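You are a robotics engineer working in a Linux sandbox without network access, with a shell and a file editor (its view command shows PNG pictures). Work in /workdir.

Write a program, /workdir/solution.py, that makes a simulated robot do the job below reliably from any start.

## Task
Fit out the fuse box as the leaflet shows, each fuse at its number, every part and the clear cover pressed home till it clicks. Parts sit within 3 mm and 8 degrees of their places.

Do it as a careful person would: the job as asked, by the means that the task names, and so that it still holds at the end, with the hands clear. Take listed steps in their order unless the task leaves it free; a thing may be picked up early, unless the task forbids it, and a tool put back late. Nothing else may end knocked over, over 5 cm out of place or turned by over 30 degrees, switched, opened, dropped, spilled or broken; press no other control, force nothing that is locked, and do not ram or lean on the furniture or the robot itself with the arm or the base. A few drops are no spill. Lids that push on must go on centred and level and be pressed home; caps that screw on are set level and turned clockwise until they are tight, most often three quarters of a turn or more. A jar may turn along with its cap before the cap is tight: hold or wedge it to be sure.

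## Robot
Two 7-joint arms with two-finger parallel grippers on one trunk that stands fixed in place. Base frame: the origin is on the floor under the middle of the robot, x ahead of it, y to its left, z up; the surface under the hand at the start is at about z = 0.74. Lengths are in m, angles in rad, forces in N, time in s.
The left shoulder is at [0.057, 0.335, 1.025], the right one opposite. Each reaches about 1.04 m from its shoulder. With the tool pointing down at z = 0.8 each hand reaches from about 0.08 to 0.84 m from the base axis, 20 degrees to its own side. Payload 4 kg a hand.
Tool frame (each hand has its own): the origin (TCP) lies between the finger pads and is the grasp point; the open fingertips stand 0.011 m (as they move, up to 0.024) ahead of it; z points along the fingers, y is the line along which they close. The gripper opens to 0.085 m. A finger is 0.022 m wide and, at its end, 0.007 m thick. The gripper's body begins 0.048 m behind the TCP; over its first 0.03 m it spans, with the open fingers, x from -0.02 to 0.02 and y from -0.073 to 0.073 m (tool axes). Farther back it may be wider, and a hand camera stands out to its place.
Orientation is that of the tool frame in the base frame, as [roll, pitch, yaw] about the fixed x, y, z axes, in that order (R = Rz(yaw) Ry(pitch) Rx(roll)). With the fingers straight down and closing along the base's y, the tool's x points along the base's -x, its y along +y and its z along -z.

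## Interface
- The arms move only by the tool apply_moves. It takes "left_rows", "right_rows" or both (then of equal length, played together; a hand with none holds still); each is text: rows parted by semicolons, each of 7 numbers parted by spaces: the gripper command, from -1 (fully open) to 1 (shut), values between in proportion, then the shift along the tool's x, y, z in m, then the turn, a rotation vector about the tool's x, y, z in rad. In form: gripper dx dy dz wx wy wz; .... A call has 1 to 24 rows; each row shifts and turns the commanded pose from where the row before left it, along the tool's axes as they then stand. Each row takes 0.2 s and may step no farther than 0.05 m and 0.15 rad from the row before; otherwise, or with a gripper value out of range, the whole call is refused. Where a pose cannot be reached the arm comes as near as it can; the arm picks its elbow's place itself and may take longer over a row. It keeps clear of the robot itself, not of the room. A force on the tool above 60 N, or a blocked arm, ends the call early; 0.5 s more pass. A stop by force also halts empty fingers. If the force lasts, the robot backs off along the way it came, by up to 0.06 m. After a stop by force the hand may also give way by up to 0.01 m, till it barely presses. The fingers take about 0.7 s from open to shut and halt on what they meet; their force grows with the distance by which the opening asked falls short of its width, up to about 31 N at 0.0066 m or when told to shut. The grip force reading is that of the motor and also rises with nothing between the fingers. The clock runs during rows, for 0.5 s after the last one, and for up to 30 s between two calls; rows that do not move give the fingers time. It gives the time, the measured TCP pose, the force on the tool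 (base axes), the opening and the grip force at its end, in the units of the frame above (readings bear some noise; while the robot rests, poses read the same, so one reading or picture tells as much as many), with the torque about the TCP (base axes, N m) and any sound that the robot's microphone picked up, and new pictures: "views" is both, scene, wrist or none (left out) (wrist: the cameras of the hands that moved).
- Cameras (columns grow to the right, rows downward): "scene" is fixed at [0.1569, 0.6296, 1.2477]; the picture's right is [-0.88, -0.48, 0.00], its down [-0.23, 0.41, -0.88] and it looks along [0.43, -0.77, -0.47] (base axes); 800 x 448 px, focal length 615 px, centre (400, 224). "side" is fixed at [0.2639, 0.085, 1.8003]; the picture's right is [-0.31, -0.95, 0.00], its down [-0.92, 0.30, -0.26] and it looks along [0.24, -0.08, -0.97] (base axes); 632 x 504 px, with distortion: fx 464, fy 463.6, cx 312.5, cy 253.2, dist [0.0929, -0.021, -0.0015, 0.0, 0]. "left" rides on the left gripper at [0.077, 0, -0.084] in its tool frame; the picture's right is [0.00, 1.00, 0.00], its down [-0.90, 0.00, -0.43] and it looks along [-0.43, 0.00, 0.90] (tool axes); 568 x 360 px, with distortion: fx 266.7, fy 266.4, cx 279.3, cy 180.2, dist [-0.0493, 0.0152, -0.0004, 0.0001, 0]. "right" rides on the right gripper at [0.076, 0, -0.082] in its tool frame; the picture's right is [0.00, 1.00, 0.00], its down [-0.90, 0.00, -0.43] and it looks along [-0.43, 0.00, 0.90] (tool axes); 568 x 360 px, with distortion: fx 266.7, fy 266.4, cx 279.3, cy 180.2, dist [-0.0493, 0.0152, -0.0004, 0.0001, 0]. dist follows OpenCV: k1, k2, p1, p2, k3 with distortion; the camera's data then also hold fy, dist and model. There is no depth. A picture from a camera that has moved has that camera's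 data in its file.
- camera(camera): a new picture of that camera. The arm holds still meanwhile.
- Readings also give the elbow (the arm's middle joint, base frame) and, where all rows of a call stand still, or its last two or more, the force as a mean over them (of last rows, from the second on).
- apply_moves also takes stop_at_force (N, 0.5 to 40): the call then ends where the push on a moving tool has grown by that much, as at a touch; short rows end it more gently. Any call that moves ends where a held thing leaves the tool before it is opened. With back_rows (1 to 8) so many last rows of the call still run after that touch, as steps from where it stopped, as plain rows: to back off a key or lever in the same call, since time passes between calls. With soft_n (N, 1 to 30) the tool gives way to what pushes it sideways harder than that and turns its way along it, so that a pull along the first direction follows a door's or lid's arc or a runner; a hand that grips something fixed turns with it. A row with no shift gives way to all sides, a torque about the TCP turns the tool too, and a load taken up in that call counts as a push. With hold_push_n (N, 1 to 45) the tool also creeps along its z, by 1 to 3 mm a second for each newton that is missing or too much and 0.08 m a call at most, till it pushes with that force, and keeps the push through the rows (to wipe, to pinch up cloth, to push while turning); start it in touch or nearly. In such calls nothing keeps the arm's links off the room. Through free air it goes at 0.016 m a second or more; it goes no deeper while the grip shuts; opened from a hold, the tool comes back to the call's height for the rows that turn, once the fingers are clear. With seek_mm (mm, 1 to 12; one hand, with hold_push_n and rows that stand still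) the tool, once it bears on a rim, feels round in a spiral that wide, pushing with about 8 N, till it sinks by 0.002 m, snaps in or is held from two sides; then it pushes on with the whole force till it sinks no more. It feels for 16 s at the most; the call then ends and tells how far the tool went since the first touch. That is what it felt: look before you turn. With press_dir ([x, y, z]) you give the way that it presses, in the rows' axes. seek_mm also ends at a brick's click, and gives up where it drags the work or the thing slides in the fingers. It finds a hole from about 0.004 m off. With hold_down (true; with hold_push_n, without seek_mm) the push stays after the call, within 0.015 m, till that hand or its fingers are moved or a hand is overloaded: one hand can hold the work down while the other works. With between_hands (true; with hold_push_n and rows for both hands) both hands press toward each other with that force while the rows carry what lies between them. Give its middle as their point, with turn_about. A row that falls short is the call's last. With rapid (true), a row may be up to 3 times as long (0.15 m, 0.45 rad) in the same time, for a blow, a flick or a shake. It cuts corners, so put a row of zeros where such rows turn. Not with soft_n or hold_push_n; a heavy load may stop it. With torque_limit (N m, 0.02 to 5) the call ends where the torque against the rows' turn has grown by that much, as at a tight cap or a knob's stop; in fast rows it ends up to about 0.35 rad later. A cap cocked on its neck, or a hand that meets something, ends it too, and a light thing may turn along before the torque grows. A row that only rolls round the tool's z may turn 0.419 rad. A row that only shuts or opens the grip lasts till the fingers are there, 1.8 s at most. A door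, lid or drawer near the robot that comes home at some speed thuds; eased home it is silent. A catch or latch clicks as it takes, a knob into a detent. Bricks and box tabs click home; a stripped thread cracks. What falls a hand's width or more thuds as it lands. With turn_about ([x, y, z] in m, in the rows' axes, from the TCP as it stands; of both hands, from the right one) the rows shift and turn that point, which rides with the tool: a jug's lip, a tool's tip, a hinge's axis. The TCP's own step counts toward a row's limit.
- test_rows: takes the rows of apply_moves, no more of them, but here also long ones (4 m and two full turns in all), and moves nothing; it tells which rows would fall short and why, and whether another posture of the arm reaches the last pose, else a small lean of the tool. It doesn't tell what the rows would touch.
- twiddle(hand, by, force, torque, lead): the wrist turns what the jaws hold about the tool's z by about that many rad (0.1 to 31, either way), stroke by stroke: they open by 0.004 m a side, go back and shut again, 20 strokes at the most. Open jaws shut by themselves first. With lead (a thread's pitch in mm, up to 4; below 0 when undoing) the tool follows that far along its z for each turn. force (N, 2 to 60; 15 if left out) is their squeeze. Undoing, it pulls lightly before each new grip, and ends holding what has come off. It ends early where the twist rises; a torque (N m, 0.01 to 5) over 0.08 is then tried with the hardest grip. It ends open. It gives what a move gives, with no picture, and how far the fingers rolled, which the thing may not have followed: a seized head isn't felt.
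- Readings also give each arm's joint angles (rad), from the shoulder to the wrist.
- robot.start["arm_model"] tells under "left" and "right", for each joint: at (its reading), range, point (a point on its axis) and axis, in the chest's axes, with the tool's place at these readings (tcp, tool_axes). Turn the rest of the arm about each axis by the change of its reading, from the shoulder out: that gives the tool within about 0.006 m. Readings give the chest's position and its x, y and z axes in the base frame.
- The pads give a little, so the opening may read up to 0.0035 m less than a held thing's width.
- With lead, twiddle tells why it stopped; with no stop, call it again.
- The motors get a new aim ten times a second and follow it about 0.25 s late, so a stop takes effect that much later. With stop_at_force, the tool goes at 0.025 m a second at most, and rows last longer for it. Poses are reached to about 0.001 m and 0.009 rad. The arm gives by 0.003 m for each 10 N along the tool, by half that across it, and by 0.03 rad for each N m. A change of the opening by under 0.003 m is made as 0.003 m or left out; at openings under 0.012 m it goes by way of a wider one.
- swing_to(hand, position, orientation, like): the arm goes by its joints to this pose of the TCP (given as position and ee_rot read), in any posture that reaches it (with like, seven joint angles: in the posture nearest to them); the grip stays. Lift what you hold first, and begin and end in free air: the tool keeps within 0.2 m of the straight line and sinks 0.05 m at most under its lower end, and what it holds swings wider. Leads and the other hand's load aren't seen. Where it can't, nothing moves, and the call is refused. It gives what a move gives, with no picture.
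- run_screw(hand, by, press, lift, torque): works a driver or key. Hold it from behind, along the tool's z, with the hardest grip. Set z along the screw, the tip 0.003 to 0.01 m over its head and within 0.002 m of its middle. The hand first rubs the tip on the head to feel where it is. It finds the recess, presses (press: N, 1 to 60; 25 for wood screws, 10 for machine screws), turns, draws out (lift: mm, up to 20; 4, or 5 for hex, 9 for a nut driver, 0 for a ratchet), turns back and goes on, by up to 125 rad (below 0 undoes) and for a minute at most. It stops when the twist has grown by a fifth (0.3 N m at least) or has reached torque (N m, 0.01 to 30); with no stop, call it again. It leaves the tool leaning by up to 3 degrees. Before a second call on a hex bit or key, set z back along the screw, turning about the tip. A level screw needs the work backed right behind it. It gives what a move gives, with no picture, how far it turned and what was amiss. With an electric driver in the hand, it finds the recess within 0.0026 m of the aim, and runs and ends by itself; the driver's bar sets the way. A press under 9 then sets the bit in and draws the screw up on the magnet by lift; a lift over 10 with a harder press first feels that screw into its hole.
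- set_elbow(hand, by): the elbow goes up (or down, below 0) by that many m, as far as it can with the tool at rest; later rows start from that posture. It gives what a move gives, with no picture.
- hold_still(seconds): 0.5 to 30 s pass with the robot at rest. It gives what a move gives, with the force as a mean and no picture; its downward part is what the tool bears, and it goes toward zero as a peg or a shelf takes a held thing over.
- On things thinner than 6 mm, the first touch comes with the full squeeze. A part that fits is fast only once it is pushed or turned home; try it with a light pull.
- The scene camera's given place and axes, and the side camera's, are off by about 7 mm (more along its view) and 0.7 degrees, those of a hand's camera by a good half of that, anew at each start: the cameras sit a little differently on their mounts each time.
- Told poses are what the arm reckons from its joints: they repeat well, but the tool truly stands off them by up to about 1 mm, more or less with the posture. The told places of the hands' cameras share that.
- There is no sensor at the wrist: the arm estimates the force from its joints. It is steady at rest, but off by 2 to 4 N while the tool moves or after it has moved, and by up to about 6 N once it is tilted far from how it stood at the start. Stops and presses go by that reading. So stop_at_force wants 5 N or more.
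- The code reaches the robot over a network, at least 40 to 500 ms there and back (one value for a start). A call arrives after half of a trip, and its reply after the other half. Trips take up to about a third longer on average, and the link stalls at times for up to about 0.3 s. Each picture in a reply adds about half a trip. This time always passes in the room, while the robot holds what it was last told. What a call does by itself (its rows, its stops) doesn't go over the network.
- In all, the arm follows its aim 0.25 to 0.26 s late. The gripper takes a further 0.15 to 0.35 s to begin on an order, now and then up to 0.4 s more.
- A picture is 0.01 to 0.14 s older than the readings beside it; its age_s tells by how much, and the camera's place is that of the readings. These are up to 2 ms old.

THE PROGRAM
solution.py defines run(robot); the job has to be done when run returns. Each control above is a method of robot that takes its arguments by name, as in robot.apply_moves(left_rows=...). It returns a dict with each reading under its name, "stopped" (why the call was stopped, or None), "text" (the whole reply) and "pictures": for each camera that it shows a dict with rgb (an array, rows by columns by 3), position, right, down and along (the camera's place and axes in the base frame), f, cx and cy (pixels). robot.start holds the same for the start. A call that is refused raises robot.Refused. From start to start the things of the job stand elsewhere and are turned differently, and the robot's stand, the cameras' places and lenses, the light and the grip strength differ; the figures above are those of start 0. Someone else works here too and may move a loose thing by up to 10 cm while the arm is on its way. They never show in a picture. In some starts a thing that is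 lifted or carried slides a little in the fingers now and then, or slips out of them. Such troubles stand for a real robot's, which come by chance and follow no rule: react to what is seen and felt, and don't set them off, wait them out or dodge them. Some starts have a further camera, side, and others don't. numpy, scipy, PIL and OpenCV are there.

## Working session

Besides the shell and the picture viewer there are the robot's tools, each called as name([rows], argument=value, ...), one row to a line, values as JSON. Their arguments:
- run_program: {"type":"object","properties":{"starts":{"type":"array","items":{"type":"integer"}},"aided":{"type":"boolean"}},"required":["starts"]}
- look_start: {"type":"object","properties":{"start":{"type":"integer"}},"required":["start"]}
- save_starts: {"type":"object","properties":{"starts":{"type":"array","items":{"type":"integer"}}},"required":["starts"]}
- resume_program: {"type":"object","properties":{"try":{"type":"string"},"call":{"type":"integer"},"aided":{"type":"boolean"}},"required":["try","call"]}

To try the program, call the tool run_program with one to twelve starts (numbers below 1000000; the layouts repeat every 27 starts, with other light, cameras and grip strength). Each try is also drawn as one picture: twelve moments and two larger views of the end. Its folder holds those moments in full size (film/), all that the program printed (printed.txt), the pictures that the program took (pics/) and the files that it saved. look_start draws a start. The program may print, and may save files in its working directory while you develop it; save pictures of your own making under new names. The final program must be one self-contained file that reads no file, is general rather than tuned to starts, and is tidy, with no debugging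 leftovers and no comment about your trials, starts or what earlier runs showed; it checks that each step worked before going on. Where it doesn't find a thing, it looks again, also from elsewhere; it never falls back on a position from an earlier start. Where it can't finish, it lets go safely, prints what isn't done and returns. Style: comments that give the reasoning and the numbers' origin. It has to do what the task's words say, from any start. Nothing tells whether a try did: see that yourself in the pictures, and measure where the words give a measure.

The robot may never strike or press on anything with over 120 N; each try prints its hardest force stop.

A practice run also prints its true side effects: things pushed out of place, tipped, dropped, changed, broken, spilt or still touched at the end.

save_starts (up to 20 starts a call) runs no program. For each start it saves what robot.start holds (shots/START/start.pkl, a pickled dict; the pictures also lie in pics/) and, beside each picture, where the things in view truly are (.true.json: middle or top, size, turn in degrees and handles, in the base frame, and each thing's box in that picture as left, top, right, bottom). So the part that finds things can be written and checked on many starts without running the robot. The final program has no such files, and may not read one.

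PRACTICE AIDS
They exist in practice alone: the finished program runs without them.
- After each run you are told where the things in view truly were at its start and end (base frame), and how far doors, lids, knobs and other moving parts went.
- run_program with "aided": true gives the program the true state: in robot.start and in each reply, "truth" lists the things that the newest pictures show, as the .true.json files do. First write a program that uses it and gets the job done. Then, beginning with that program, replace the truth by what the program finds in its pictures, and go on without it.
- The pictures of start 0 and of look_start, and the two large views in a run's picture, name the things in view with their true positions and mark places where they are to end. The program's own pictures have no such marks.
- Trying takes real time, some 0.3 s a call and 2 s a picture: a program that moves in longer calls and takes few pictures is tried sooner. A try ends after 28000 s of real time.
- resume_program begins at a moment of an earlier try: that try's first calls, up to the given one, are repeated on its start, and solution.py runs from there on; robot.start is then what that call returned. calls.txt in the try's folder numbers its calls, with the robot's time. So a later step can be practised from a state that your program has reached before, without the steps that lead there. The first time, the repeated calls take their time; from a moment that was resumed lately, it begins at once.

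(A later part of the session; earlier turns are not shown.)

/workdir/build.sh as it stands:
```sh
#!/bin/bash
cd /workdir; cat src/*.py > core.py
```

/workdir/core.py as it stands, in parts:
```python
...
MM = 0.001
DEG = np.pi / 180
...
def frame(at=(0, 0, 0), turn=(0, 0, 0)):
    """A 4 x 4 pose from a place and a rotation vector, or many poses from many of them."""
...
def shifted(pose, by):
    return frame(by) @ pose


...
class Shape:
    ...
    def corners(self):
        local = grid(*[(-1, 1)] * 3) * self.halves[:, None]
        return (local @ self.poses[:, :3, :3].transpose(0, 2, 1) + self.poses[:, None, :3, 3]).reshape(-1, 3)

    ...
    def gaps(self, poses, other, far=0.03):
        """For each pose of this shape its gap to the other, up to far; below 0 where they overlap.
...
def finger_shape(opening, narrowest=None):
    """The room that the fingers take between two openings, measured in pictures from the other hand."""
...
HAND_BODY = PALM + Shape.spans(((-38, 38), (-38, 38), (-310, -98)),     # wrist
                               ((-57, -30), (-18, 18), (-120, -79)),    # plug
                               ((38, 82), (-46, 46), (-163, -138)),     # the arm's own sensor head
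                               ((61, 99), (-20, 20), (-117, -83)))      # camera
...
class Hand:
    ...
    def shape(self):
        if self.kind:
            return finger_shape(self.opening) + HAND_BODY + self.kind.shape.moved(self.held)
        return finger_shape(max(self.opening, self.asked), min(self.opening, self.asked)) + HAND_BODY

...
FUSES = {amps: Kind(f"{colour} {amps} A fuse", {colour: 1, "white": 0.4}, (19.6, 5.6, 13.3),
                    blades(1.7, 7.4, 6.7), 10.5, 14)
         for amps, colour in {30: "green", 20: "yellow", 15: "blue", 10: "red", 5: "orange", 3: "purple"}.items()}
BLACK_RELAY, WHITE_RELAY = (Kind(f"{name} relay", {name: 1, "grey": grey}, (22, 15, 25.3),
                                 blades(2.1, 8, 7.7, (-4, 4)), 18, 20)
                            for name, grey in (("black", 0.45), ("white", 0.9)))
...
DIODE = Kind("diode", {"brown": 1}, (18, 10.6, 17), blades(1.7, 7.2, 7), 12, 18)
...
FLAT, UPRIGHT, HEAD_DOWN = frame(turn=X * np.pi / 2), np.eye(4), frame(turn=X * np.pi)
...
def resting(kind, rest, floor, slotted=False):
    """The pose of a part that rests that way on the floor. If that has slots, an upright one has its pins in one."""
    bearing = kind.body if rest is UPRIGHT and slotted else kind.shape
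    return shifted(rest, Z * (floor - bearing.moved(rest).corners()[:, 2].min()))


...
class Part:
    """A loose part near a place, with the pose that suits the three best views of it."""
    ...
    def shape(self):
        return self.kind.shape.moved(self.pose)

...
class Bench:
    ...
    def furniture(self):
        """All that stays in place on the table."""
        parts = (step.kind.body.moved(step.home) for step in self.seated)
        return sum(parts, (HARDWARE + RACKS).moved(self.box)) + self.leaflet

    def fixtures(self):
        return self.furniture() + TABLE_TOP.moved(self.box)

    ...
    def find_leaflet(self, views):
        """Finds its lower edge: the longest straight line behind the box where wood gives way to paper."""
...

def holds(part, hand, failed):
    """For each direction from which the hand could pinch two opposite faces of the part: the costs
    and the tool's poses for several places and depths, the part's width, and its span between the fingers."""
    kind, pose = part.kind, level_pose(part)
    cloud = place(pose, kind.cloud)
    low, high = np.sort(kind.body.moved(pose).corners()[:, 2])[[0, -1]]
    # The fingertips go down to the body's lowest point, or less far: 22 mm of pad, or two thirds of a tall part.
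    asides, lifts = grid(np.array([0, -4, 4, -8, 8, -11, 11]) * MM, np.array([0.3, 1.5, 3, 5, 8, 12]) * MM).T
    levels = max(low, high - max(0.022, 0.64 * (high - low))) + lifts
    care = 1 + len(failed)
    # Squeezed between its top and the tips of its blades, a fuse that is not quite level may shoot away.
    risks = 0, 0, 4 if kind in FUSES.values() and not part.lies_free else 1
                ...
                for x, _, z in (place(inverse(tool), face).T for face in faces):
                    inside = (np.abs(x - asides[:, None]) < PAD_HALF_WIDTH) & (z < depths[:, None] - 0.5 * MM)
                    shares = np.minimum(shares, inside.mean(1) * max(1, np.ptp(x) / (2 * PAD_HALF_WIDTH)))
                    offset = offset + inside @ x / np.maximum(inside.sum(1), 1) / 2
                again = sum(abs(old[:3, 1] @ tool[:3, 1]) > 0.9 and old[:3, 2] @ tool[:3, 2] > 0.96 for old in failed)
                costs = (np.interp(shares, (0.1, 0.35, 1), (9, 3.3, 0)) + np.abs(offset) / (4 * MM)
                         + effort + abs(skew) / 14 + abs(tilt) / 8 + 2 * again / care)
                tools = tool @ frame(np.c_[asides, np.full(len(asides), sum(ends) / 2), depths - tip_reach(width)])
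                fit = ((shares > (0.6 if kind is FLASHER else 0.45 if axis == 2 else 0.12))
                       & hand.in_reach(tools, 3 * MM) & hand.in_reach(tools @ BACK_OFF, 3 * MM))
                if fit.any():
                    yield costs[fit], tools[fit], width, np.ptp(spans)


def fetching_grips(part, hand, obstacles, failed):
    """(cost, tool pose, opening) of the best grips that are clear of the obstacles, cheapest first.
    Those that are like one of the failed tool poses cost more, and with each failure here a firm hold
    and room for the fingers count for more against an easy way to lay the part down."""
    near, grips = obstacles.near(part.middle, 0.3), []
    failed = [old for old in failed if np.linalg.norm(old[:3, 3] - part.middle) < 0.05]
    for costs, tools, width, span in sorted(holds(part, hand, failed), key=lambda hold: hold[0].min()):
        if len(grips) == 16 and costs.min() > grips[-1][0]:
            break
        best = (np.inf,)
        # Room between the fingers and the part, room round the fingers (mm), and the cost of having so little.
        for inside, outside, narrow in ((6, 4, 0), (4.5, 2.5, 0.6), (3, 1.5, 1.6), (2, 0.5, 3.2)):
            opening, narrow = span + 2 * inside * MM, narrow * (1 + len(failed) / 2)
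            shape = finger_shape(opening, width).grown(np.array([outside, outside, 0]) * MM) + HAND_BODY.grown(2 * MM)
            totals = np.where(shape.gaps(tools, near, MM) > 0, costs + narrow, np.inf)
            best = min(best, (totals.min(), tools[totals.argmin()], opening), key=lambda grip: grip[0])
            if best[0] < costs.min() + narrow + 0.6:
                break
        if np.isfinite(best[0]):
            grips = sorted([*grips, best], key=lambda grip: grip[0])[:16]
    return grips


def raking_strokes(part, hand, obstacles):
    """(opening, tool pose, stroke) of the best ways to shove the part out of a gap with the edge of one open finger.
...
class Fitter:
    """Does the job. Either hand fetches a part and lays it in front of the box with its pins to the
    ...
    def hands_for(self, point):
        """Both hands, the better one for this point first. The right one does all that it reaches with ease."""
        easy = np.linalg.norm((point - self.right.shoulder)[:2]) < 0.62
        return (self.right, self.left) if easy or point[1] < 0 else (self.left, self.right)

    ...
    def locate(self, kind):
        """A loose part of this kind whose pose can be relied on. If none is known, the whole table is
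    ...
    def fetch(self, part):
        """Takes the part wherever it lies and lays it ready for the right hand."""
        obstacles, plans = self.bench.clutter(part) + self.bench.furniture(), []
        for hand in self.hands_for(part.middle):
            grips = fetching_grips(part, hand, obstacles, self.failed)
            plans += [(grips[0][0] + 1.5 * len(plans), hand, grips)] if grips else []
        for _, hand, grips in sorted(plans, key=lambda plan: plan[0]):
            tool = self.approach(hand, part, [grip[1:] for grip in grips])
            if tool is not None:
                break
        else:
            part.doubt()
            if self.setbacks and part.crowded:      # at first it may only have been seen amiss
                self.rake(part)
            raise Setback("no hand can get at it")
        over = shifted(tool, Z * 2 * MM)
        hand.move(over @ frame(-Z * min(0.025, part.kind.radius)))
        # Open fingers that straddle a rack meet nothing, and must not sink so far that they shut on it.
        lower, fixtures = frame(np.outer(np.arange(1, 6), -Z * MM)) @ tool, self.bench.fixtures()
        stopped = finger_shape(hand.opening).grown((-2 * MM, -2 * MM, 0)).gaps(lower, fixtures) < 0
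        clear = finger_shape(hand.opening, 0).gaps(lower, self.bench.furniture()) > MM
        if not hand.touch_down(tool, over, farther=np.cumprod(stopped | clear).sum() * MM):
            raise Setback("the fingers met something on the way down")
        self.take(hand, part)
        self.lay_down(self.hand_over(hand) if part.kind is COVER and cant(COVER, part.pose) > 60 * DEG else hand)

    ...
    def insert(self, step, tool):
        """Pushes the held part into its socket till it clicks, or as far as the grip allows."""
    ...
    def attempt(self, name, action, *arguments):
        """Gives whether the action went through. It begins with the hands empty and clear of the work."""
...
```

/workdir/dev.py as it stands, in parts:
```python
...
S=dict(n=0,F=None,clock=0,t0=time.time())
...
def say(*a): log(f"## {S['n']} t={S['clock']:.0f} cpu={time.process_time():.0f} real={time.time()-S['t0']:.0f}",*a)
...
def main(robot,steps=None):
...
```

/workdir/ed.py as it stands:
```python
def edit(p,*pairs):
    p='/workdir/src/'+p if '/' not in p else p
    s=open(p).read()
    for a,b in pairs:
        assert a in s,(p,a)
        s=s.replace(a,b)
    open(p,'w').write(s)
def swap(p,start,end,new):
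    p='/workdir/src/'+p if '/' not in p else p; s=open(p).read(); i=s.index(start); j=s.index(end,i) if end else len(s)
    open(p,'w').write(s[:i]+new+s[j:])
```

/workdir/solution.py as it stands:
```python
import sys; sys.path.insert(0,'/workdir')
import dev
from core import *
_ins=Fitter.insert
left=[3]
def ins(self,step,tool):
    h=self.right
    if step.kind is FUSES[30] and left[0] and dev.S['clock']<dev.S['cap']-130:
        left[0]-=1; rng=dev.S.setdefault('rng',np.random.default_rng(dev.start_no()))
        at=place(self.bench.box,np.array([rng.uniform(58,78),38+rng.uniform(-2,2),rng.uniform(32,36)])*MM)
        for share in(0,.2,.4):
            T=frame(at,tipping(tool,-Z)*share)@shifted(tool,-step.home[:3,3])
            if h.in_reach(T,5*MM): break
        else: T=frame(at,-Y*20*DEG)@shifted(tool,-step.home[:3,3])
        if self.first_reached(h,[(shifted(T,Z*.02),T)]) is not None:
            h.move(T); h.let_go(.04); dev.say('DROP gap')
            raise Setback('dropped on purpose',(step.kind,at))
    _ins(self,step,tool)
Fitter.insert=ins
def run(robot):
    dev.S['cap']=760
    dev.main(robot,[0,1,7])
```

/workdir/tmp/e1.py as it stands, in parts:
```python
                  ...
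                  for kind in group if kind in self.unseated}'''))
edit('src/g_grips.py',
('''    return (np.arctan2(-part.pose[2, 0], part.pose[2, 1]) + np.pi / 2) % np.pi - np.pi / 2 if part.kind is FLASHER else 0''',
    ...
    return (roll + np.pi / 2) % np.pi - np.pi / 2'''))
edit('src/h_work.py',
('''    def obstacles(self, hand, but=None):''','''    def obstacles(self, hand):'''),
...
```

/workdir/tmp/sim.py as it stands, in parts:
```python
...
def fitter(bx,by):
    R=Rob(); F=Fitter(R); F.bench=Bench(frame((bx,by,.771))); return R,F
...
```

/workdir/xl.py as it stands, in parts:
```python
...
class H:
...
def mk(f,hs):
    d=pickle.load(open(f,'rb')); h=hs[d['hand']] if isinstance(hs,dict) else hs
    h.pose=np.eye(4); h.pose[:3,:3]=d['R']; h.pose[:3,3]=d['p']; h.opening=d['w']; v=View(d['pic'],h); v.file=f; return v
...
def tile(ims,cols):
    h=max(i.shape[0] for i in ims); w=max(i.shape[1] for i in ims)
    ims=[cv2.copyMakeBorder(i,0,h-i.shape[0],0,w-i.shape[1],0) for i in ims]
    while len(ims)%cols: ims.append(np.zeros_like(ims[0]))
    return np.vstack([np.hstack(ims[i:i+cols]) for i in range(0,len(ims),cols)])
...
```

```bash
cd /workdir; cat > tmp/r4.py <<'E'
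import sys; sys.path.insert(0,'/workdir/tmp')
from sim import *
R,F=fitter(.547,-.021)
hs={n:H(n) for n in('left','right')}
V=[mk(f,hs) for f in sorted(glob.glob('/workdir/runs/052_start1616/v*.pkl')) if 66<=int(f[-8:-4])<=114]
print(F.bench.find_leaflet(V), np.round(F.bench.leaflet.corners()*1e3))
ims=[cv2.imread(f'/workdir/runs/052_start1616/pics/{n}_left.png') for n in(534,537,540)]
cv2.imwrite('tmp/t.png',tile(ims,2))
for x,y in((.75,.014),(.76,.014),(.77,.014)):
    p=Part.__new__(Part); p.kind=FUSES[30]; p.pose=frame((x,y,0),Z*270*DEG)@resting(p.kind,FLAT,.740); p.rest=None; p.crowded=False
    print(x,[ (len(fetching_grips(p,h,F.bench.furniture(),[])),[tuple(np.round(s[2][:2]*1e3)) for s in raking_strokes(p,h,F.bench.fixtures())]) for h in F.hands])
E
timeout 100 python tmp/r4.py
```

```text
True [[ 780. -271.  740.]
 [ 907. -271. 1012.]
 [ 780.  159.  740.]
 [ 907.  159. 1012.]
 [ 979. -271.  647.]
 [1106. -271.  919.]
 [ 979.  159.  647.]
 [1106.  159.  919.]]
0.75 [(13, []), (11, [])]
0.76 [(9, []), (9, [])]
0.77 [(3, []), (3, [])]
```

View /workdir/tmp/t.png

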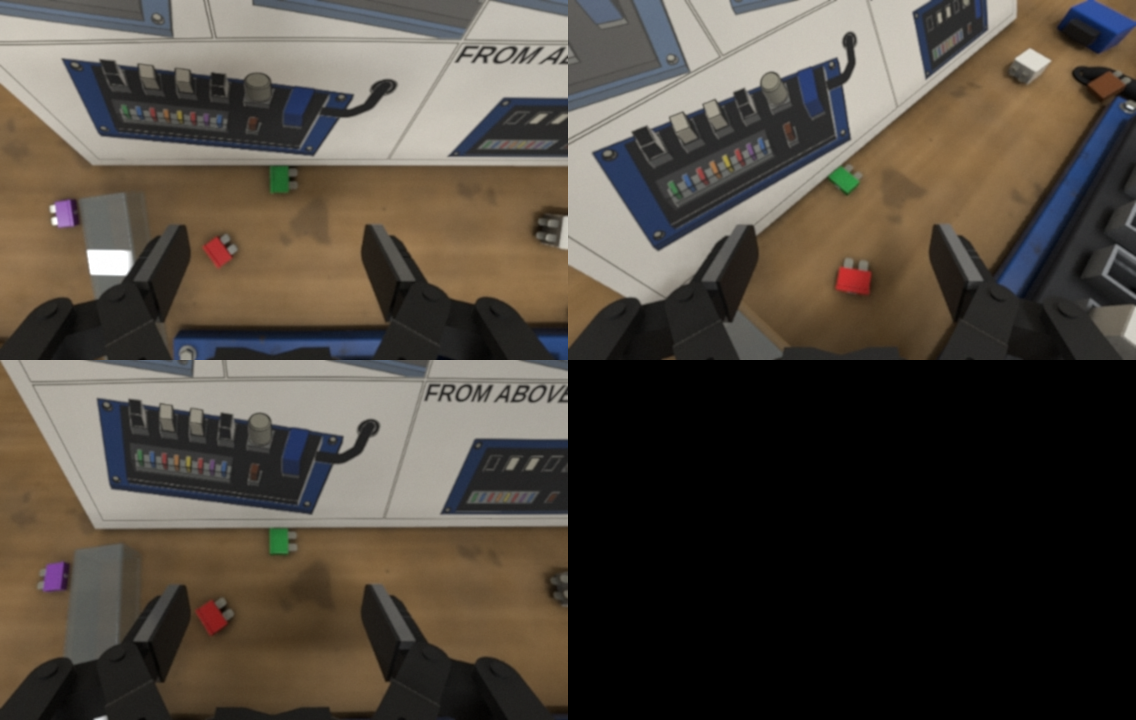

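```bash
cd /workdir; cat > tmp/r4.py <<'E'
import sys; sys.path.insert(0,'/workdir/tmp')
from sim import *
R,F=fitter(.547,-.021)
hs={n:H(n) for n in('left','right')}
V=[mk(f,hs) for f in sorted(glob.glob('/workdir/runs/052_start1616/v*.pkl')) if 66<=int(f[-8:-4])<=114]
F.bench.find_leaflet(V)
for yaw in(0,90,270,45):
 for x in(.75,.76,.765,.77,.773):
    p=Part.__new__(Part); p.kind=FUSES[30]; p.pose=frame((x,.014,0),Z*yaw*DEG)@resting(p.kind,FLAT,.740); p.rest=FLAT; p.crowded=False
    if p.shape().corners()[:,0].max()>.783: continue
    print(yaw,x,[ (len(list(holds(p,h,[]))),len(fetching_grips(p,h,F.bench.furniture(),[])),[tuple(np.round(s[2][:2]*1e3).tolist()) for s in raking_strokes(p,h,F.bench.fixtures())][:1]) for h in F.hands])
p.pose=frame((.77,.014,0))@resting(p.kind,FLAT,.740)
for costs,tools,width,span in holds(p,F.left,[]):
    T=tools[costs.argmin()]
    g=finger_shape(span+.004,width).gaps(tools,F.bench.furniture()); b=HAND_BODY.gaps(tools,F.bench.furniture())
    print(np.round(T[:3,2],2),np.round(T[:3,0],2),round(width*1e3),len(tools),'finger',round(g.max()*1e3,1),'body',round(b.max()*1e3,1))
E
timeout 100 python tmp/r4.py
```

```text
0 0.75 [(8, 0, []), (8, 2, [])]
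0 0.76 [(8, 0, []), (8, 0, [])]
0 0.765 [(8, 0, []), (6, 0, [])]
0 0.77 [(6, 0, []), (4, 0, [])]
0 0.773 [(6, 0, []), (4, 0, [])]
90 0.75 [(16, 13, []), (14, 11, [])]
90 0.76 [(14, 9, []), (14, 9, [])]
90 0.765 [(14, 5, []), (14, 5, [])]
90 0.77 [(14, 3, []), (12, 3, [])]
90 0.773 [(14, 3, []), (12, 3, [])]
270 0.75 [(16, 13, []), (14, 11, [])]
270 0.76 [(14, 9, []), (14, 9, [])]
270 0.765 [(14, 5, []), (14, 5, [])]
45 0.75 [(16, 12, []), (6, 6, [])]
45 0.76 [(16, 10, []), (4, 4, [])]
45 0.765 [(14, 4, []), (4, 2, [])]
45 0.77 [(14, 0, []), (4, 0, [])]
[ 0.11 -0.33 -0.94] [ 0.29 -0.89  0.34] 20 6 finger -26.1 body 7.4
[ 0.2  -0.28 -0.94] [ 0.54 -0.77  0.34] 20 3 finger -18.8 body 11.6
[ 0.2  -0.61 -0.77] [ 0.24 -0.73  0.64] 20 4 finger -23.4 body 10.2
[ 0.11 -0.33 -0.94] [-0.29  0.89 -0.34] 20 6 finger -26.1 body 7.4
[ 0.2  -0.28 -0.94] [-0.54  0.77 -0.34] 20 3 finger -18.8 body 11.6
[ 0.2  -0.61 -0.77] [-0.24  0.73 -0.64] 20 4 finger -23.4 body 10.2
```

```bash
cd /workdir; grep -n "def put_in" -A75 core.py; sed -n 1554,1585p core.py
```

```text
1954:    def put_in(self, step):
1955-        """Brings the step's part to its socket and leaves it there."""
1956-        hand, kind = self.right, step.kind
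1957-        for number in range(6):
1958-            part = self.locate(kind)
1959-            if part is None:
1960-                step.attempts += ATTEMPTS // 2
1961-                self.survey()       # afresh, in case it has passed for something else
1962-                raise Setback("it is not to be found")
1963-            grip = self.ready_grip(part)
1964-            # Blades that lie far from level are hard to make out, and would need the hand to lean out of its reach.
1965-            if grip and number < 4 and abs(roll_of(part)) > 22 * DEG and self.roll(part):
1966-                continue
1967-            if grip and self.pick(part, grip):
1968-                break
1969-            self.fetch(part)
1970-        else:
1971-            raise Setback("it will not lie ready")
1972-        tool, held = self.way_in(step.home), hand.held
1973-        try:
1974-            self.insert(step, tool)
1975-        except Setback as setback:
1976-            # A part that has slipped right over its socket may stand in it, and need only the press.
1977-            if setback.lost and np.linalg.norm((setback.lost[1] - step.home[:3, 3])[:2]) < 8 * MM:
1978-                step.grip = tool, held
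1979-            raise
1980-        step.grip = tool, held
1981-        hand.let_go(kind.height)
1982-
1983-    def seat(self, step):
1984-        """One attempt at getting the step's part home."""
1985-        if step.blocked:
1986-            step.blocked = False
1987-            self.grope(step.kind, step.home[:2, 3], 0.045)
1988-        if step.grip is None:
1989-            self.put_in(step)
1990-        excess = self.press(step)
1991-        (tool, held), step.grip = step.grip, None
1992-        if not (self.right.clicked and GONE < excess < DOWN):
1993-            if excess > GONE:
1994-                self.take_back(step.kind, shifted(tool, Z * excess), held)
1995-            raise Setback("it did not click home", (step.kind, step.home[:3, 3]))
1996-        self.bench.tick(step)
1997-        self.failed = []
1998-
1999-    def recheck(self):
2000-        """Wherever a catch was heard to let go, presses the parts round that place and feels if they are home."""
2001-        for hand in self.hands:
2002-            while hand.pops and COVER in self.bench.unseated:
2003-                for step in self.bench.seated:
2004-                    self.right.clicked = True
2005-                    near = np.linalg.norm((hand.pops[0] - step.home[:3, 3])[:2]) < 0.04
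2006-                    if near and not GONE < self.press(step) < DOWN:
2007-                        step.done = False
2008-                        raise Setback(f"the {step.kind.name} has come out", (step.kind, step.home[:3, 3]))
2009-                hand.pops.pop(0)
2010-
2011-    # ------------------------------------------------------------ the whole job
2012-
2013-    def attempt(self, name, action, *arguments):
2014-        """Gives whether the action went through. It begins with the hands empty and clear of the work."""
2015-        try:
2016-            for hand in self.hands:
2017-                if hand.pose[2, 3] < 0.83:
2018-                    (hand.draw_up if hand.kind else hand.rise)(0.04)
2019-                if hand.kind:
2020-                    self.lay_down(hand)
2021-            if self.setbacks > 1:       # from another posture, what failed twice may work
2022-                self.park()
2023-            self.recheck()
2024-            action(*arguments)
2025-            self.setbacks = 0
2026-        except (Setback, ValueError) as setback:       # the latter where a fit had nothing to go by
2027-            print(f"{name}: {setback}")
2028-            self.setbacks += 1
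2029-            if getattr(setback, "lost", None):

    def locate(self, kind):
        """A loose part of this kind whose pose can be relied on. If none is known, the whole table is
        searched twice, from different sides and beginning where one was last seen."""
        spots = grid((0.36, 0.48, 0.6, 0.74), np.arange(-0.6, 0.5, 0.2))
        last = self.last_seen.get(kind, self.right.rest[:3, 3])[:2]
        spots = [last, *spots[np.linalg.norm(spots - last, axis=1).argsort()]]

        def candidates():
            return [part for part in self.bench.loose if part.kind is kind
                    and not (part.needs_a_look and any(np.linalg.norm(part.middle - at) < 0.012 for at in refuted))]

        def remoteness(part):       # one that lies on the box has to come away first
            return np.linalg.norm(part.middle[:2] - last) - 0.3 * part.quality - (part.middle[2] > TABLE + 0.025)

        for again in (False, True):
            refuted = []
            for number, spot in enumerate(spots):
                # A twin that is not accounted for may have fallen onto the box, so it is sought nearby first.
                count = 1 if again or number > 4 else self.bench.unseated.count(kind)
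                while len(parts := sorted(candidates(), key=remoteness)[:count]) == count:
                    unsure = [part for part in parts if part.needs_a_look]
                    if not unsure:
                        return parts[0]
                    refuted.append(unsure[0].middle)
                    self.inspect(unsure[0])
                if number != 4 or kind is COVER or not self.grope(kind, last, np.inf if again else 0.06):
                    self.bench.notice(self.survey_view(spot, again), wanted=kind)
        return None

    def inspect(self, part):
        """Looks at the part closely from three sides."""
```

```bash
cd /workdir; cp -r src old/src_052; cp core.py old/core_052.py; python - <<'E'
from ed import edit
edit('src/g_grips.py',
('def holds(part, hand, failed):','def holds(part, hand, failed, slight):'),
('''and the tool's poses for several places and depths, the part's width, and its span between the fingers."""''',
 '''and the tool's poses for several places and depths, the part's width, and its span between the fingers.
    With slight, a hold on the top and the tip of a single blade will do."""'''),
('0.45 if axis == 2 else 0.12','0.45 if axis == 2 and not slight else 0.12'),
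('def fetching_grips(part, hand, obstacles, failed):','def fetching_grips(part, hand, obstacles, failed, slight):'),
('sorted(holds(part, hand, failed), key','sorted(holds(part, hand, failed, slight), key'))
E
./build.sh; cat > tmp/r4.py <<'E'
import sys; sys.path.insert(0,'/workdir/tmp')
from sim import *
R,F=fitter(.547,-.021)
hs={n:H(n) for n in('left','right')}
V=[mk(f,hs) for f in sorted(glob.glob('/workdir/runs/052_start1616/v*.pkl')) if 66<=int(f[-8:-4])<=114]
F.bench.find_leaflet(V)
for kind in (FUSES[30],DIODE,BLACK_RELAY):
 for yaw in(0,20,45,90):
  for gap in(0,10,20):
    p=Part.__new__(Part); p.kind=kind; p.pose=frame((0,.014,0),Z*yaw*DEG)@resting(p.kind,FLAT,.740); p.rest=FLAT; p.crowded=False
    p.pose=shifted(p.pose,X*(.780-gap*MM-p.shape().corners()[:,0].max()))
    out=[]
    for slight in(False,True):
        G=sorted(sum((fetching_grips(p,h,F.bench.furniture(),[],slight) for h in F.hands),[]),key=lambda g:g[0])
        out.append((len(G),)+((round(G[0][0],1),np.round(G[0][1][:3,2],2),np.round((G[0][1][:3,3]-p.middle)*1e3),round(G[0][2]*1e3)) if G else()))
    print(kind.name,yaw,gap,out if not out[0][0] else out[0][:2])
E
timeout 200 python tmp/r4.py
```

```text
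green 30 A fuse 0 0 [(0,), (6, np.float64(10.3), array([ 0.64, -0.  , -0.77]), array([-14.,   3.,  23.]), 32)]
green 30 A fuse 0 10 [(0,), (24, np.float64(7.1), array([ 0.34, -0.  , -0.94]), array([-0.,  3., 24.]), 32)]
green 30 A fuse 0 20 [(0,), (30, np.float64(7.1), array([ 0.34, -0.  , -0.94]), array([-0.,  3., 24.]), 32)]
green 30 A fuse 20 0 [(0,), (8, np.float64(10.9), array([ 0.6 ,  0.22, -0.77]), array([-15.,  -2.,  23.]), 29)]
green 30 A fuse 20 10 (2, np.float64(10.0))
green 30 A fuse 20 20 (6, np.float64(7.9))
green 30 A fuse 45 0 [(0,), (8, np.float64(15.7), array([ 0.63,  0.11, -0.77]), array([-10.,   0.,  24.]), 32)]
green 30 A fuse 45 10 (14, np.float64(7.9))
green 30 A fuse 45 20 (18, np.float64(4.4))
green 30 A fuse 90 0 (6, np.float64(9.6))
green 30 A fuse 90 10 (18, np.float64(4.4))
green 30 A fuse 90 20 (24, np.float64(4.4))
diode 0 0 (4, np.float64(6.0))
diode 0 10 (28, np.float64(4.1))
diode 0 20 (32, np.float64(4.1))
diode 20 0 (6, np.float64(6.4))
diode 20 10 (32, np.float64(4.6))
diode 20 20 (32, np.float64(4.1))
diode 45 0 (22, np.float64(10.0))
diode 45 10 (32, np.float64(4.6))
diode 45 20 (32, np.float64(3.2))
diode 90 0 (22, np.float64(4.6))
diode 90 10 (32, np.float64(3.2))
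diode 90 20 (32, np.float64(3.2))
black relay 0 0 (6, np.float64(4.2))
black relay 0 10 (32, np.float64(3.6))
black relay 0 20 (32, np.float64(3.6))
black relay 20 0 (24, np.float64(5.7))
black relay 20 10 (32, np.float64(3.6))
black relay 20 20 (32, np.float64(3.6))
black relay 45 0 (32, np.float64(6.0))
black relay 45 10 (32, np.float64(2.6))
black relay 45 20 (32, np.float64(2.6))
black relay 90 0 (32, np.float64(2.6))
black relay 90 10 (32, np.float64(2.6))
black relay 90 20 (32, np.float64(2.6))
```

```bash
cd /workdir; python - <<'E'
from ed import edit
edit('src/h_work.py',
('''        for hand in self.hands_for(part.middle):
            grips = fetching_grips(part, hand, obstacles, self.failed)
''','''        slight = self.setbacks > 1 and not part.crowded     # at the leaflet's foot there may be no better hold
        for hand in self.hands_for(part.middle):
            grips = fetching_grips(part, hand, obstacles, self.failed, slight)
'''))
E
./build.sh; python tmp/unused.py; cat dev.py | head -90; sed -n 2028,2085p core.py
```

```text
def run
always given spot_box near
# development harness: logs every robot call to log.txt, pickles the views, keeps the tool's output short
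import os
os.environ.setdefault('OMP_NUM_THREADS','1'); os.environ.setdefault('OPENBLAS_NUM_THREADS','1')
import sys,pickle,time,traceback,builtins,re
import core
from core import *
KINDS=[*FUSES.values(), BLACK_RELAY, WHITE_RELAY, FLASHER, IGNITER, DIODE, COVER]
cv2.setNumThreads(1)
np.set_printoptions(suppress=True,precision=1,linewidth=200)
S=dict(n=0,F=None,clock=0,t0=time.time())
def log(*a):
    with open('log.txt','a') as f: builtins.print(*a,file=f)
def say(*a): log(f"## {S['n']} t={S['clock']:.0f} cpu={time.process_time():.0f} real={time.time()-S['t0']:.0f}",*a)
core.print=say
def where():
    return '/'.join(f.name for f in traceback.extract_stack() if f.filename.endswith('core.py') and f.name not in('run','fit_out','attempt','persist','seat','move','order','view_from','view_of','<genexpr>','arrive','reach','look'))
class Proxy:
    def __init__(s,r): s.r=r; s.start=r.start; s.Refused=r.Refused
    def __getattr__(s,name):
        def call(**k):
            S['n']+=1
            try: r=getattr(s.r,name)(**k)
            except s.r.Refused as e: log(S['n'],where(),name,'REFUSED',str(e)[:200]); raise
            F=S['F']
            if name=='test_rows':
                if 'every row' not in r['text']: log(S['n'],where(),'no:',r['text'][:110].replace('\n','|'))
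                return r
            S['clock']=r.get('clock',S['clock'])
            if S['clock']>S.get('cap',2600): raise RuntimeError('time cap')
            hn=k.get('hand') or k.get('camera') or ('left' if 'left_rows' in k else 'right'); h=getattr(F,hn)
            if name=='camera':
                B=F.bench or Bench(np.eye(4))
                pickle.dump(dict(pic=r['pictures'][hn],p=h.pose[:3,3],R=h.pose[:3,:3],w=h.opening,hand=hn,mount=h.mount.copy(),box=F.bench and F.bench.box,bias=h.bias,held=h.held,kind=h.kind and KINDS.index(h.kind),where=where(),truth=r.get('truth'),
                    seated=[(KINDS.index(s.kind),s.home) for s in B.seated],loose=[(KINDS.index(p.kind),p.pose) for p in B.loose],leaflet=(B.leaflet.poses,B.leaflet.halves)),open(f"v{S['n']:04d}.pkl",'wb'))
                t=''
                if h.kind and r.get('truth'):
                    T=r['truth']; T=T['things'] if isinstance(T,dict) else T; P=h.pose@h.held; c=place(P,-Z*h.kind.pin_length/2)
                    q=min(T,key=lambda q:np.linalg.norm(q['centre']-c),default=None)
                    if q: t=f"truth-model {(q['centre']-c)*1e3} {q['name']} yaw {q.get('yaw')} tilt {q.get('tilt')} | model yaw {np.arctan2(P[1,0],P[0,0])/DEG:.0f} tilt {np.arccos(P[2,2].clip(-1,1))/DEG:.0f}"
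                log(S['n'],where(),'look',t); return r
            opt={a:b for a,b in k.items() if a in('stop_at_force','hold_push_n')}
            heard=[l for l in r['text'].split('\n') if 'heard' in l]
            p=np.array(r[hn+'_position'])*1e3; extra=''
            if h.kind and ('insert' in where()):
                P=frame(p/1e3,Rotation.from_euler('xyz',r[hn+'_ee_rot']).as_rotvec())@h.held; extra=f"foot {place(inverse(F.bench.box)@P,-Z*h.kind.height/2)*1e3}"
            log(S['n'],f"{S['clock']:.0f}s",where(),hn[0],name if name!='apply_moves' else len(k[hn+'_rows'].split(';')),*opt.values(),p,f"w{r[hn+'_gripper_width']*1e3:.1f}",'F',np.array(r[hn+'_wrist_force']).round(),extra,*heard,(r['stopped'] or '')[8:90],
                f"{np.array(r[hn+'_joint angles'])} el {r[hn+'_elbow'][2]:.2f}" if any(f.name in('reach','untwist') for f in traceback.extract_stack()) else '')
            return r
        return call
_init=Fitter.__init__
def init(self,robot): _init(self,robot); S['F']=self
Fitter.__init__=init
RN={id(LEANING):'lean',id(None):'free',id(FLAT):'flat',id(UPRIGHT):'up',id(HEAD_DOWN):'down',id(ON_EDGE):'edge'}
def desc(p): return f"{p.kind.name} {p.middle*1e3} {RN[id(p.rest)]} head {turn_of(level_axes(p.pose))[2]/DEG:.0f} cant {cant(p.kind,p.pose)/DEG:.0f} q {p.quality:.2f} cr {int(p.crowded)}"+(f" roll {roll_of(p)/DEG:.0f}" if p.kind is FLASHER else '')
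_notice=Bench.notice
def notice(self,views,*a,**k):
    old=list(self.loose); _notice(self,views,*a,**k)
    for p in old:
        if p not in self.loose: log('   gone',desc(p))
    for p in self.loose:
        if p not in old: log('   new',desc(p))
Bench.notice=notice
_track=Part.track
def track(self,view,bench):
    b=self.pose; r=_track(self,view,bench); log('   track',r,desc(self),'moved',(self.middle-b[:3,3])*1e3,f'{apart(b,self.pose)[1]/DEG:.1f}'); return r
Part.track=track
_settle=Bench.settle
def settle(self,part,views):
    r=_settle(self,part,views); log('   inspected',part.kind.name,'->',r and desc(r)); return r
Bench.settle=settle
_fg=core.fetching_grips
def gdesc(part,T,o):
    l=inverse(level_pose(part))@T; a=np.abs(l[:3,1]).argmax()
    return f"axis {a} off {np.arccos(min(1,abs(l[a,1])))/DEG:.0f} lean {np.arccos(min(1,-T[2,2]))/DEG:.0f} tilt {np.arcsin(T[2,1])/DEG:.0f} open {o*1e3:.0f} tiplow {finger_shape(o).moved(T).corners()[:,2].min()*1e3:.1f} aside {place(inverse(T),part.middle)[0]*1e3:.0f}"
def fg(part,hand,*a):
    t=time.process_time(); G=_fg(part,hand,*a); S['G']=G; log('   grips',hand.name,len(G),G and f'{G[0][0]:.1f} '+gdesc(part,*G[0][1:]),f'{time.process_time()-t:.1f}s'); return G
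core.fetching_grips=fg
_appr=Fitter.approach
def appr(self,hand,part,grips):
    T=_appr(self,hand,part,grips)
    if T is not None: log('   chosen',gdesc(part,T,hand.asked),'at',(T[:3,3]+hand.bias)*1e3)
    return T
Fitter.approach=appr
_fr=Fitter.first_reached
def fr(self,hand,options):
    r=_fr(self,hand,options)
    if r is not None and hand.kind and len(options[0])==3 and hand.kind in S.get('drop',[]):
        kind=hand.kind; S['drop'].remove(kind); rng=S.setdefault('rng',np.random.default_rng(start_no()))
        a,b=options[r][:2]; foot=lambda T:place(inverse(self.bench.box)@T@hand.held,-Z*kind.height/2)
        u=rng.uniform(); goal=shifted(b,X*rng.uniform(-.03-foot(b)[0],0)*(u<.75))
        except (Setback, ValueError) as setback:       # the latter where a fit had nothing to go by
            print(f"{name}: {setback}")
            self.setbacks += 1
            if getattr(setback, "lost", None):
                self.last_seen.update([setback.lost])
        return self.setbacks == 0

    def persist(self, name, action):
        return any(self.attempt(name, action) for _ in range(ATTEMPTS))

    def next_step(self, allowed):
        """The first step that is open and has attempts left. The cover stays off while a fuse is missing."""
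        fuses_in = not set(FUSES.values()) & set(self.bench.unseated)
        return next((step for step in self.bench.steps if not step.done and step.attempts < allowed
                     and (fuses_in or step.kind is not COVER)), None)

    def fit_out(self):
        for allowed in (ATTEMPTS, 2 * ATTEMPTS):     # a part that was hemmed in or hidden may lie free later
            while step := self.next_step(allowed):
                step.attempts += 1
                self.attempt(step.kind.name, self.seat, step)


def run(robot):
    fitter = Fitter(robot)
    if fitter.persist("fuse box", fitter.find_box) and fitter.persist("survey", fitter.survey):
        fitter.fit_out()
        names = ", ".join(kind.name for kind in fitter.bench.unseated)
        print(f"Not fitted: {names}." if names else "All parts are fitted and have clicked home.")
    else:
        print("Nothing is fitted: the fuse box and its parts could not be made out.")
    fitter.persist("parking", fitter.park)
```

```bash
cd /workdir; tail -22 dev.py; cat > tmp/exp_slight.py <<'E'
import sys; sys.path.insert(0,'/workdir')
import dev, core
from core import *
_holds=core.holds
force=[False]
def holds_(part,hand,failed,slight):
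    if not force[0]:
        yield from _holds(part,hand,failed,slight); return
    normal=[t for _,T,_,_ in _holds(part,hand,failed,False) for t in T]
    normal=np.array(normal).reshape(-1,4,4)
    for c,T,w,s in _holds(part,hand,failed,True):
        keep=np.array([not (np.abs(normal-t).max((1,2))<1e-9).any() for t in T])
        if force[0]==2: keep&=-T[:,2,2]<.85
        if keep.any(): yield c[keep],T[keep],w,s
core.holds=holds_
def one(F,kind,mode):
    part=F.locate(kind)
    if part is None or not part.lies_free: dev.say('skip',kind.name); return
    force[0]=mode
    try: F.fetch(part); dev.say('SLIGHT OK',mode,kind.name)
    finally: force[0]=False
def fit_out(F):
    for i,a in enumerate((30,5,20,3,10,15)):
        if dev.S['clock']<dev.S['cap']-70: F.attempt('SLIGHT FAIL',one,F,FUSES[a],1+i%2)
Fitter.fit_out=fit_out
def run(robot):
    dev.S['cap']=380
    dev.main(robot,None)
E
cp tmp/exp_slight.py solution.py; python -c "import solution"
```

```text
    try: core.run(Proxy(robot))
    except Exception: say(traceback.format_exc()); builtins.print(traceback.format_exc()[-400:])
    say('end')
def resumed(robot,run,n):
    """A Fitter in the state that the try had at its picture n."""
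    import glob
    P=Proxy(robot); m=pickle.load(open('/workdir/runs/036_start0/ik.pkl','rb')); P.start=dict({'arm_model':m['model'],'chest position':m['chest']},**P.start)
    F=Fitter(P); S['n']=n
    fs=[f for f in sorted(glob.glob(f'/workdir/runs/{run}/v*.pkl')) if int(f[-8:-4])<=n]
    for h in F.hands:
        for f in fs[::-1]:
            d=pickle.load(open(f,'rb'))
            if d['hand']==h.name: h.mount=d['mount'].copy(); h.bias=d['bias']; h.read(h.reply); h.asked=h.opening; break
    d=pickle.load(open(fs[-1],'rb')); B=F.bench=Bench(d['box']); B.leaflet=Shape(*d['leaflet'])
    for k,p in d['seated']: min((s for s in B.steps if s.kind is KINDS[k]),key=lambda s:apart(s.home,p)[0]).done=True
    for k,pose in d['loose']:
        p=Part.__new__(Part); p.kind=KINDS[k]; p.pose=pose; p.inspected=False; p.views=[]; p.quality=.8; p.area=1e-4; p.score=1e-4
        p.rest=UPRIGHT if abs(pose[2,2])>.9 else FLAT if abs(pose[2,1])>.9 or p.kind is FLASHER else None
        p.crowded=p.kind.shape.gaps(p.pose,(RACKS+HARDWARE).moved(B.box))[0]<3*MM; B.loose.append(p)
    if d['kind'] is not None:
        h=getattr(F,d['hand']); h.kind=KINDS[d['kind']]; h.held=d['held']; h.asked=0
    return F
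```

```bash
cd /workdir; grep -n "^def main" -A8 dev.py
```

```text
124:def main(robot,steps=None):
125-    if steps is not None:
126-        ns=Fitter.next_step
127-        def next_step(self,allowed):
128-            for k,s in enumerate(self.bench.steps):
129-                if k not in steps: s.attempts=99
130-            return next((s for s in self.bench.steps if not s.done and s.attempts<allowed),None)
131-        Fitter.next_step=next_step
132-    try: core.run(Proxy(robot))
```

run_program(starts=[1625,1626,1627,1628], aided=true)

```text
start 1625: the program ran to its end; ended at 310 s after 214 calls; force stops 0; side effects: none; picture: runs/053_start1625/film.png
truly, at the start (base frame, m): green thirty amp fuse middle [0.788, 0.214, 0.743], turned 172.0 degrees; blue fifteen amp fuse middle [0.578, 0.26, 0.757], turned -90.0 degrees; red ten amp fuse middle [0.516, 0.131, 0.743], turned -135.0 degrees; orange five amp fuse middle [0.613, 0.379, 0.743], turned 50.0 degrees; yellow twenty amp fuse middle [0.5, 0.069, 0.743], turned 18.0 degrees; red ten amp fuse middle [0.516, 0.307, 0.743], turned 161.0 degrees; purple three amp fuse middle [0.638, 0.272, 0.743], turned 11.0 degrees; blue fifteen amp fuse middle [0.732, 0.251, 0.743], turned 147.0 degrees; black relay middle [0.468, -0.178, 0.747], turned 104.0 degrees; white relay middle [0.63, -0.233, 0.747], turned -105.0 degrees; white relay middle [0.509, -0.314, 0.747], turned -93.0 degrees; black relay middle [0.523, -0.111, 0.747], turned -46.0 degrees; round flasher middle [0.511, -0.027, 0.754], turned -14.0 degrees; brown diode middle [0.51, -0.252, 0.745], turned -35.0 degrees; blue igniter middle [0.809, -0.366, 0.752], turned -41.0 degrees; clear fuse cover middle [0.751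, 0.102, 0.753], turned -94.0 degrees
truly, at the end (base frame, m): green thirty amp fuse middle [0.431, 0.114, 0.743], turned 74.0 degrees; blue fifteen amp fuse middle [0.578, 0.26, 0.757], turned -90.0 degrees; red ten amp fuse middle [0.388, 0.256, 0.743], turned 75.0 degrees; orange five amp fuse middle [0.456, 0.193, 0.743], turned 71.0 degrees; yellow twenty amp fuse middle [0.393, 0.168, 0.743], turned 64.0 degrees; red ten amp fuse middle [0.516, 0.307, 0.743], turned 161.0 degrees; purple three amp fuse middle [0.638, 0.272, 0.743], turned 11.0 degrees; blue fifteen amp fuse middle [0.732, 0.251, 0.743], turned 147.0 degrees; black relay middle [0.468, -0.178, 0.747], turned 104.0 degrees; white relay middle [0.63, -0.233, 0.747], turned -105.0 degrees; white relay middle [0.509, -0.314, 0.747], turned -93.0 degrees; black relay middle [0.523, -0.111, 0.747], turned -46.0 degrees; round flasher middle [0.511, -0.027, 0.754], turned -14.0 degrees; brown diode middle [0.51, -0.252, 0.745], turned -35.0 degrees; blue igniter middle [0.809, -0.366, 0.752], turned -41.0 degrees; clear fuse cover middle [0.751, 0.102, 0.753], turned -94.0 degrees

start 1626: the program ran to its end; ended at 359 s after 207 calls; force stops 0; side effects: none; picture: runs/053_start1626/film.png
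truly, at the start (base frame, m): green thirty amp fuse middle [0.482, 0.267, 0.743], turned 92.0 degrees; blue fifteen amp fuse middle [0.441, 0.127, 0.743], turned 177.0 degrees; red ten amp fuse middle [0.7, 0.107, 0.743], turned -41.0 degrees; orange five amp fuse middle [0.395, 0.278, 0.743], turned 150.0 degrees; yellow twenty amp fuse middle [0.48, 0.118, 0.743], turned -1.0 degrees; red ten amp fuse middle [0.539, 0.298, 0.759], turned -23.0 degrees; purple three amp fuse middle [0.576, 0.235, 0.743], turned -144.0 degrees; blue fifteen amp fuse middle [0.488, 0.336, 0.743], turned -46.0 degrees; black relay middle [0.747, -0.152, 0.747], turned 15.0 degrees; white relay middle [0.503, -0.549, 0.747], turned 153.0 degrees; white relay middle [0.675, -0.2, 0.747], turned -103.0 degrees; black relay middle [0.454, -0.279, 0.747], turned 4.0 degrees; round flasher middle [0.793, -0.311, 0.754], turned -58.0 degrees; brown diode middle [0.722, -0.035, 0.745], turned -147.0 degrees; blue igniter middle [0.381, -0.348, 0.752], turned 42.0 degrees; clear fuse cover middle [0.761, 0.235, 0.753], turned 157.0 degrees
truly, at the end (base frame, m): green thirty amp fuse middle [0.379, 0.206, 0.743], turned 74.0 degrees; blue fifteen amp fuse middle [0.441, 0.127, 0.743], turned 177.0 degrees; red ten amp fuse middle [0.438, 0.206, 0.743], turned 74.0 degrees; orange five amp fuse middle [0.398, 0.046, 0.743], turned 86.0 degrees; yellow twenty amp fuse middle [0.377, 0.126, 0.743], turned 84.0 degrees; red ten amp fuse middle [0.539, 0.298, 0.759], turned -23.0 degrees; purple three amp fuse middle [0.417, 0.289, 0.743], turned 76.0 degrees; blue fifteen amp fuse middle [0.488, 0.336, 0.743], turned -46.0 degrees; black relay middle [0.747, -0.152, 0.747], turned 15.0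 degrees; white relay middle [0.503, -0.549, 0.747], turned 153.0 degrees; white relay middle [0.675, -0.2, 0.747], turned -103.0 degrees; black relay middle [0.454, -0.279, 0.747], turned 4.0 degrees; round flasher middle [0.793, -0.311, 0.754], turned -58.0 degrees; brown diode middle [0.722, -0.035, 0.745], turned -147.0 degrees; blue igniter middle [0.381, -0.348, 0.752], turned 42.0 degrees; clear fuse cover middle [0.761, 0.235, 0.753], turned 157.0 degrees

start 1627: the program ran to its end; ended at 318 s after 177 calls; force stops 0; side effects: none; picture: runs/053_start1627/film.png
truly, at the start (base frame, m): green thirty amp fuse middle [0.583, 0.326, 0.743], turned -86.0 degrees; blue fifteen amp fuse middle [0.314, 0.279, 0.743], turned -109.0 degrees; red ten amp fuse middle [0.473, 0.159, 0.743], turned -137.0 degrees; orange five amp fuse middle [0.377, 0.452, 0.743], turned 24.0 degrees; yellow twenty amp fuse middle [0.414, 0.285, 0.743], turned -48.0 degrees; red ten amp fuse middle [0.43, 0.244, 0.743], turned 175.0 degrees; purple three amp fuse middle [0.628, 0.31, 0.757], turned -90.0 degrees; blue fifteen amp fuse middle [0.591, 0.384, 0.743], turned -154.0 degrees; black relay middle [0.703, -0.34, 0.747], turned 180.0 degrees; white relay middle [0.471, -0.358, 0.747], turned -157.0 degrees; white relay middle [0.661, -0.434, 0.747], turned -101.0 degrees; black relay middle [0.417, -0.048, 0.747], turned 171.0 degrees; round flasher middle [0.791, -0.188, 0.754], turned -135.0 degrees; brown diode middle [0.483, -0.009, 0.745], turned 73.0 degrees; blue igniter middle [0.57, -0.337, 0.756], turned -26.0 degrees; clear fuse cover middle [0.702, 0.346, 0.753], turned 73.0 degrees
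truly, at the end (base frame, m): green thirty amp fuse middle [0.399, 0.166, 0.743], turned 75.0 degrees; blue fifteen amp fuse middle [0.314, 0.279, 0.743], turned -109.0 degrees; red ten amp fuse middle [0.473, 0.159, 0.743], turned -137.0 degrees; orange five amp fuse middle [0.378, 0.106, 0.743], turned 86.0 degrees; yellow twenty amp fuse middle [0.439, 0.105, 0.743], turned 75.0 degrees; red ten amp fuse middle [0.43, 0.244, 0.743], turned 175.0 degrees; purple three amp fuse middle [0.628, 0.31, 0.757], turned -90.0 degrees; blue fifteen amp fuse middle [0.591, 0.384, 0.743], turned -154.0 degrees; black relay middle [0.703, -0.34, 0.747], turned 180.0 degrees; white relay middle [0.471, -0.358, 0.747], turned -157.0 degrees; white relay middle [0.661, -0.434, 0.747], turned -101.0 degrees; black relay middle [0.417, -0.048, 0.747], turned 171.0 degrees; round flasher middle [0.791, -0.188, 0.754], turned -135.0 degrees; brown diode middle [0.483, -0.009, 0.745], turned 73.0 degrees; blue igniter middle [0.57, -0.337, 0.756], turned -26.0 degrees; clear fuse cover middle [0.702, 0.346, 0.753], turned 73.0 degrees

start 1628: the program ran to its end; ended at 337 s after 198 calls; force stops 0; side effects: none; picture: runs/053_start1628/film.png
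truly, at the start (base frame, m): green thirty amp fuse middle [0.658, 0.173, 0.743], turned 0.0 degrees; blue fifteen amp fuse middle [0.66, 0.046, 0.743], turned 75.0 degrees; red ten amp fuse middle [0.726, -0.047, 0.743], turned -48.0 degrees; orange five amp fuse middle [0.588, 0.257, 0.743], turned 86.0 degrees; yellow twenty amp fuse middle [0.483, 0.062, 0.743], turned 57.0 degrees; red ten amp fuse middle [0.356, 0.054, 0.743], turned 47.0 degrees; purple three amp fuse middle [0.696, -0.004, 0.743], turned -141.0 degrees; blue fifteen amp fuse middle [0.655, 0.258, 0.743], turned 35.0 degrees; black relay middle [0.694, -0.406, 0.747], turned -60.0 degrees; white relay middle [0.721, -0.237, 0.747], turned 169.0 degrees; white relay middle [0.587, -0.613, 0.747], turned -99.0 degrees; black relay middle [0.563, -0.47, 0.747], turned 118.0 degrees; round flasher middle [0.396, -0.237, 0.754], turned 166.0 degrees; brown diode middle [0.735, -0.314, 0.745], turned -116.0 degrees; blue igniter middle [0.53, -0.342, 0.752], turned 46.0 degrees; clear fuse cover middle [0.74, 0.13, 0.753], turned -72.0 degrees
truly, at the end (base frame, m): green thirty amp fuse middle [0.658, 0.173, 0.743], turned 0.0 degrees; blue fifteen amp fuse middle [0.371, 0.125, 0.743], turned 174.0 degrees; red ten amp fuse middle [0.416, 0.025, 0.743], turned 85.0 degrees; orange five amp fuse middle [0.445, 0.164, 0.743], turned 72.0 degrees; yellow twenty amp fuse middle [0.437, 0.104, 0.743], turned 75.0 degrees; red ten amp fuse middle [0.356, 0.054, 0.743], turned 47.0 degrees; purple three amp fuse middle [0.376, 0.206, 0.743], turned 74.0 degrees; blue fifteen amp fuse middle [0.655, 0.258, 0.743], turned 35.0 degrees; black relay middle [0.694, -0.406, 0.747], turned -60.0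 degrees; white relay middle [0.721, -0.237, 0.747], turned 169.0 degrees; white relay middle [0.587, -0.613, 0.747], turned -99.0 degrees; black relay middle [0.563, -0.47, 0.747], turned 118.0 degrees; round flasher middle [0.396, -0.237, 0.754], turned 166.0 degrees; brown diode middle [0.735, -0.314, 0.745], turned -116.0 degrees; blue igniter middle [0.53, -0.342, 0.752], turned 46.0 degrees; clear fuse cover middle [0.74, 0.13, 0.753], turned -72.0 degrees
```

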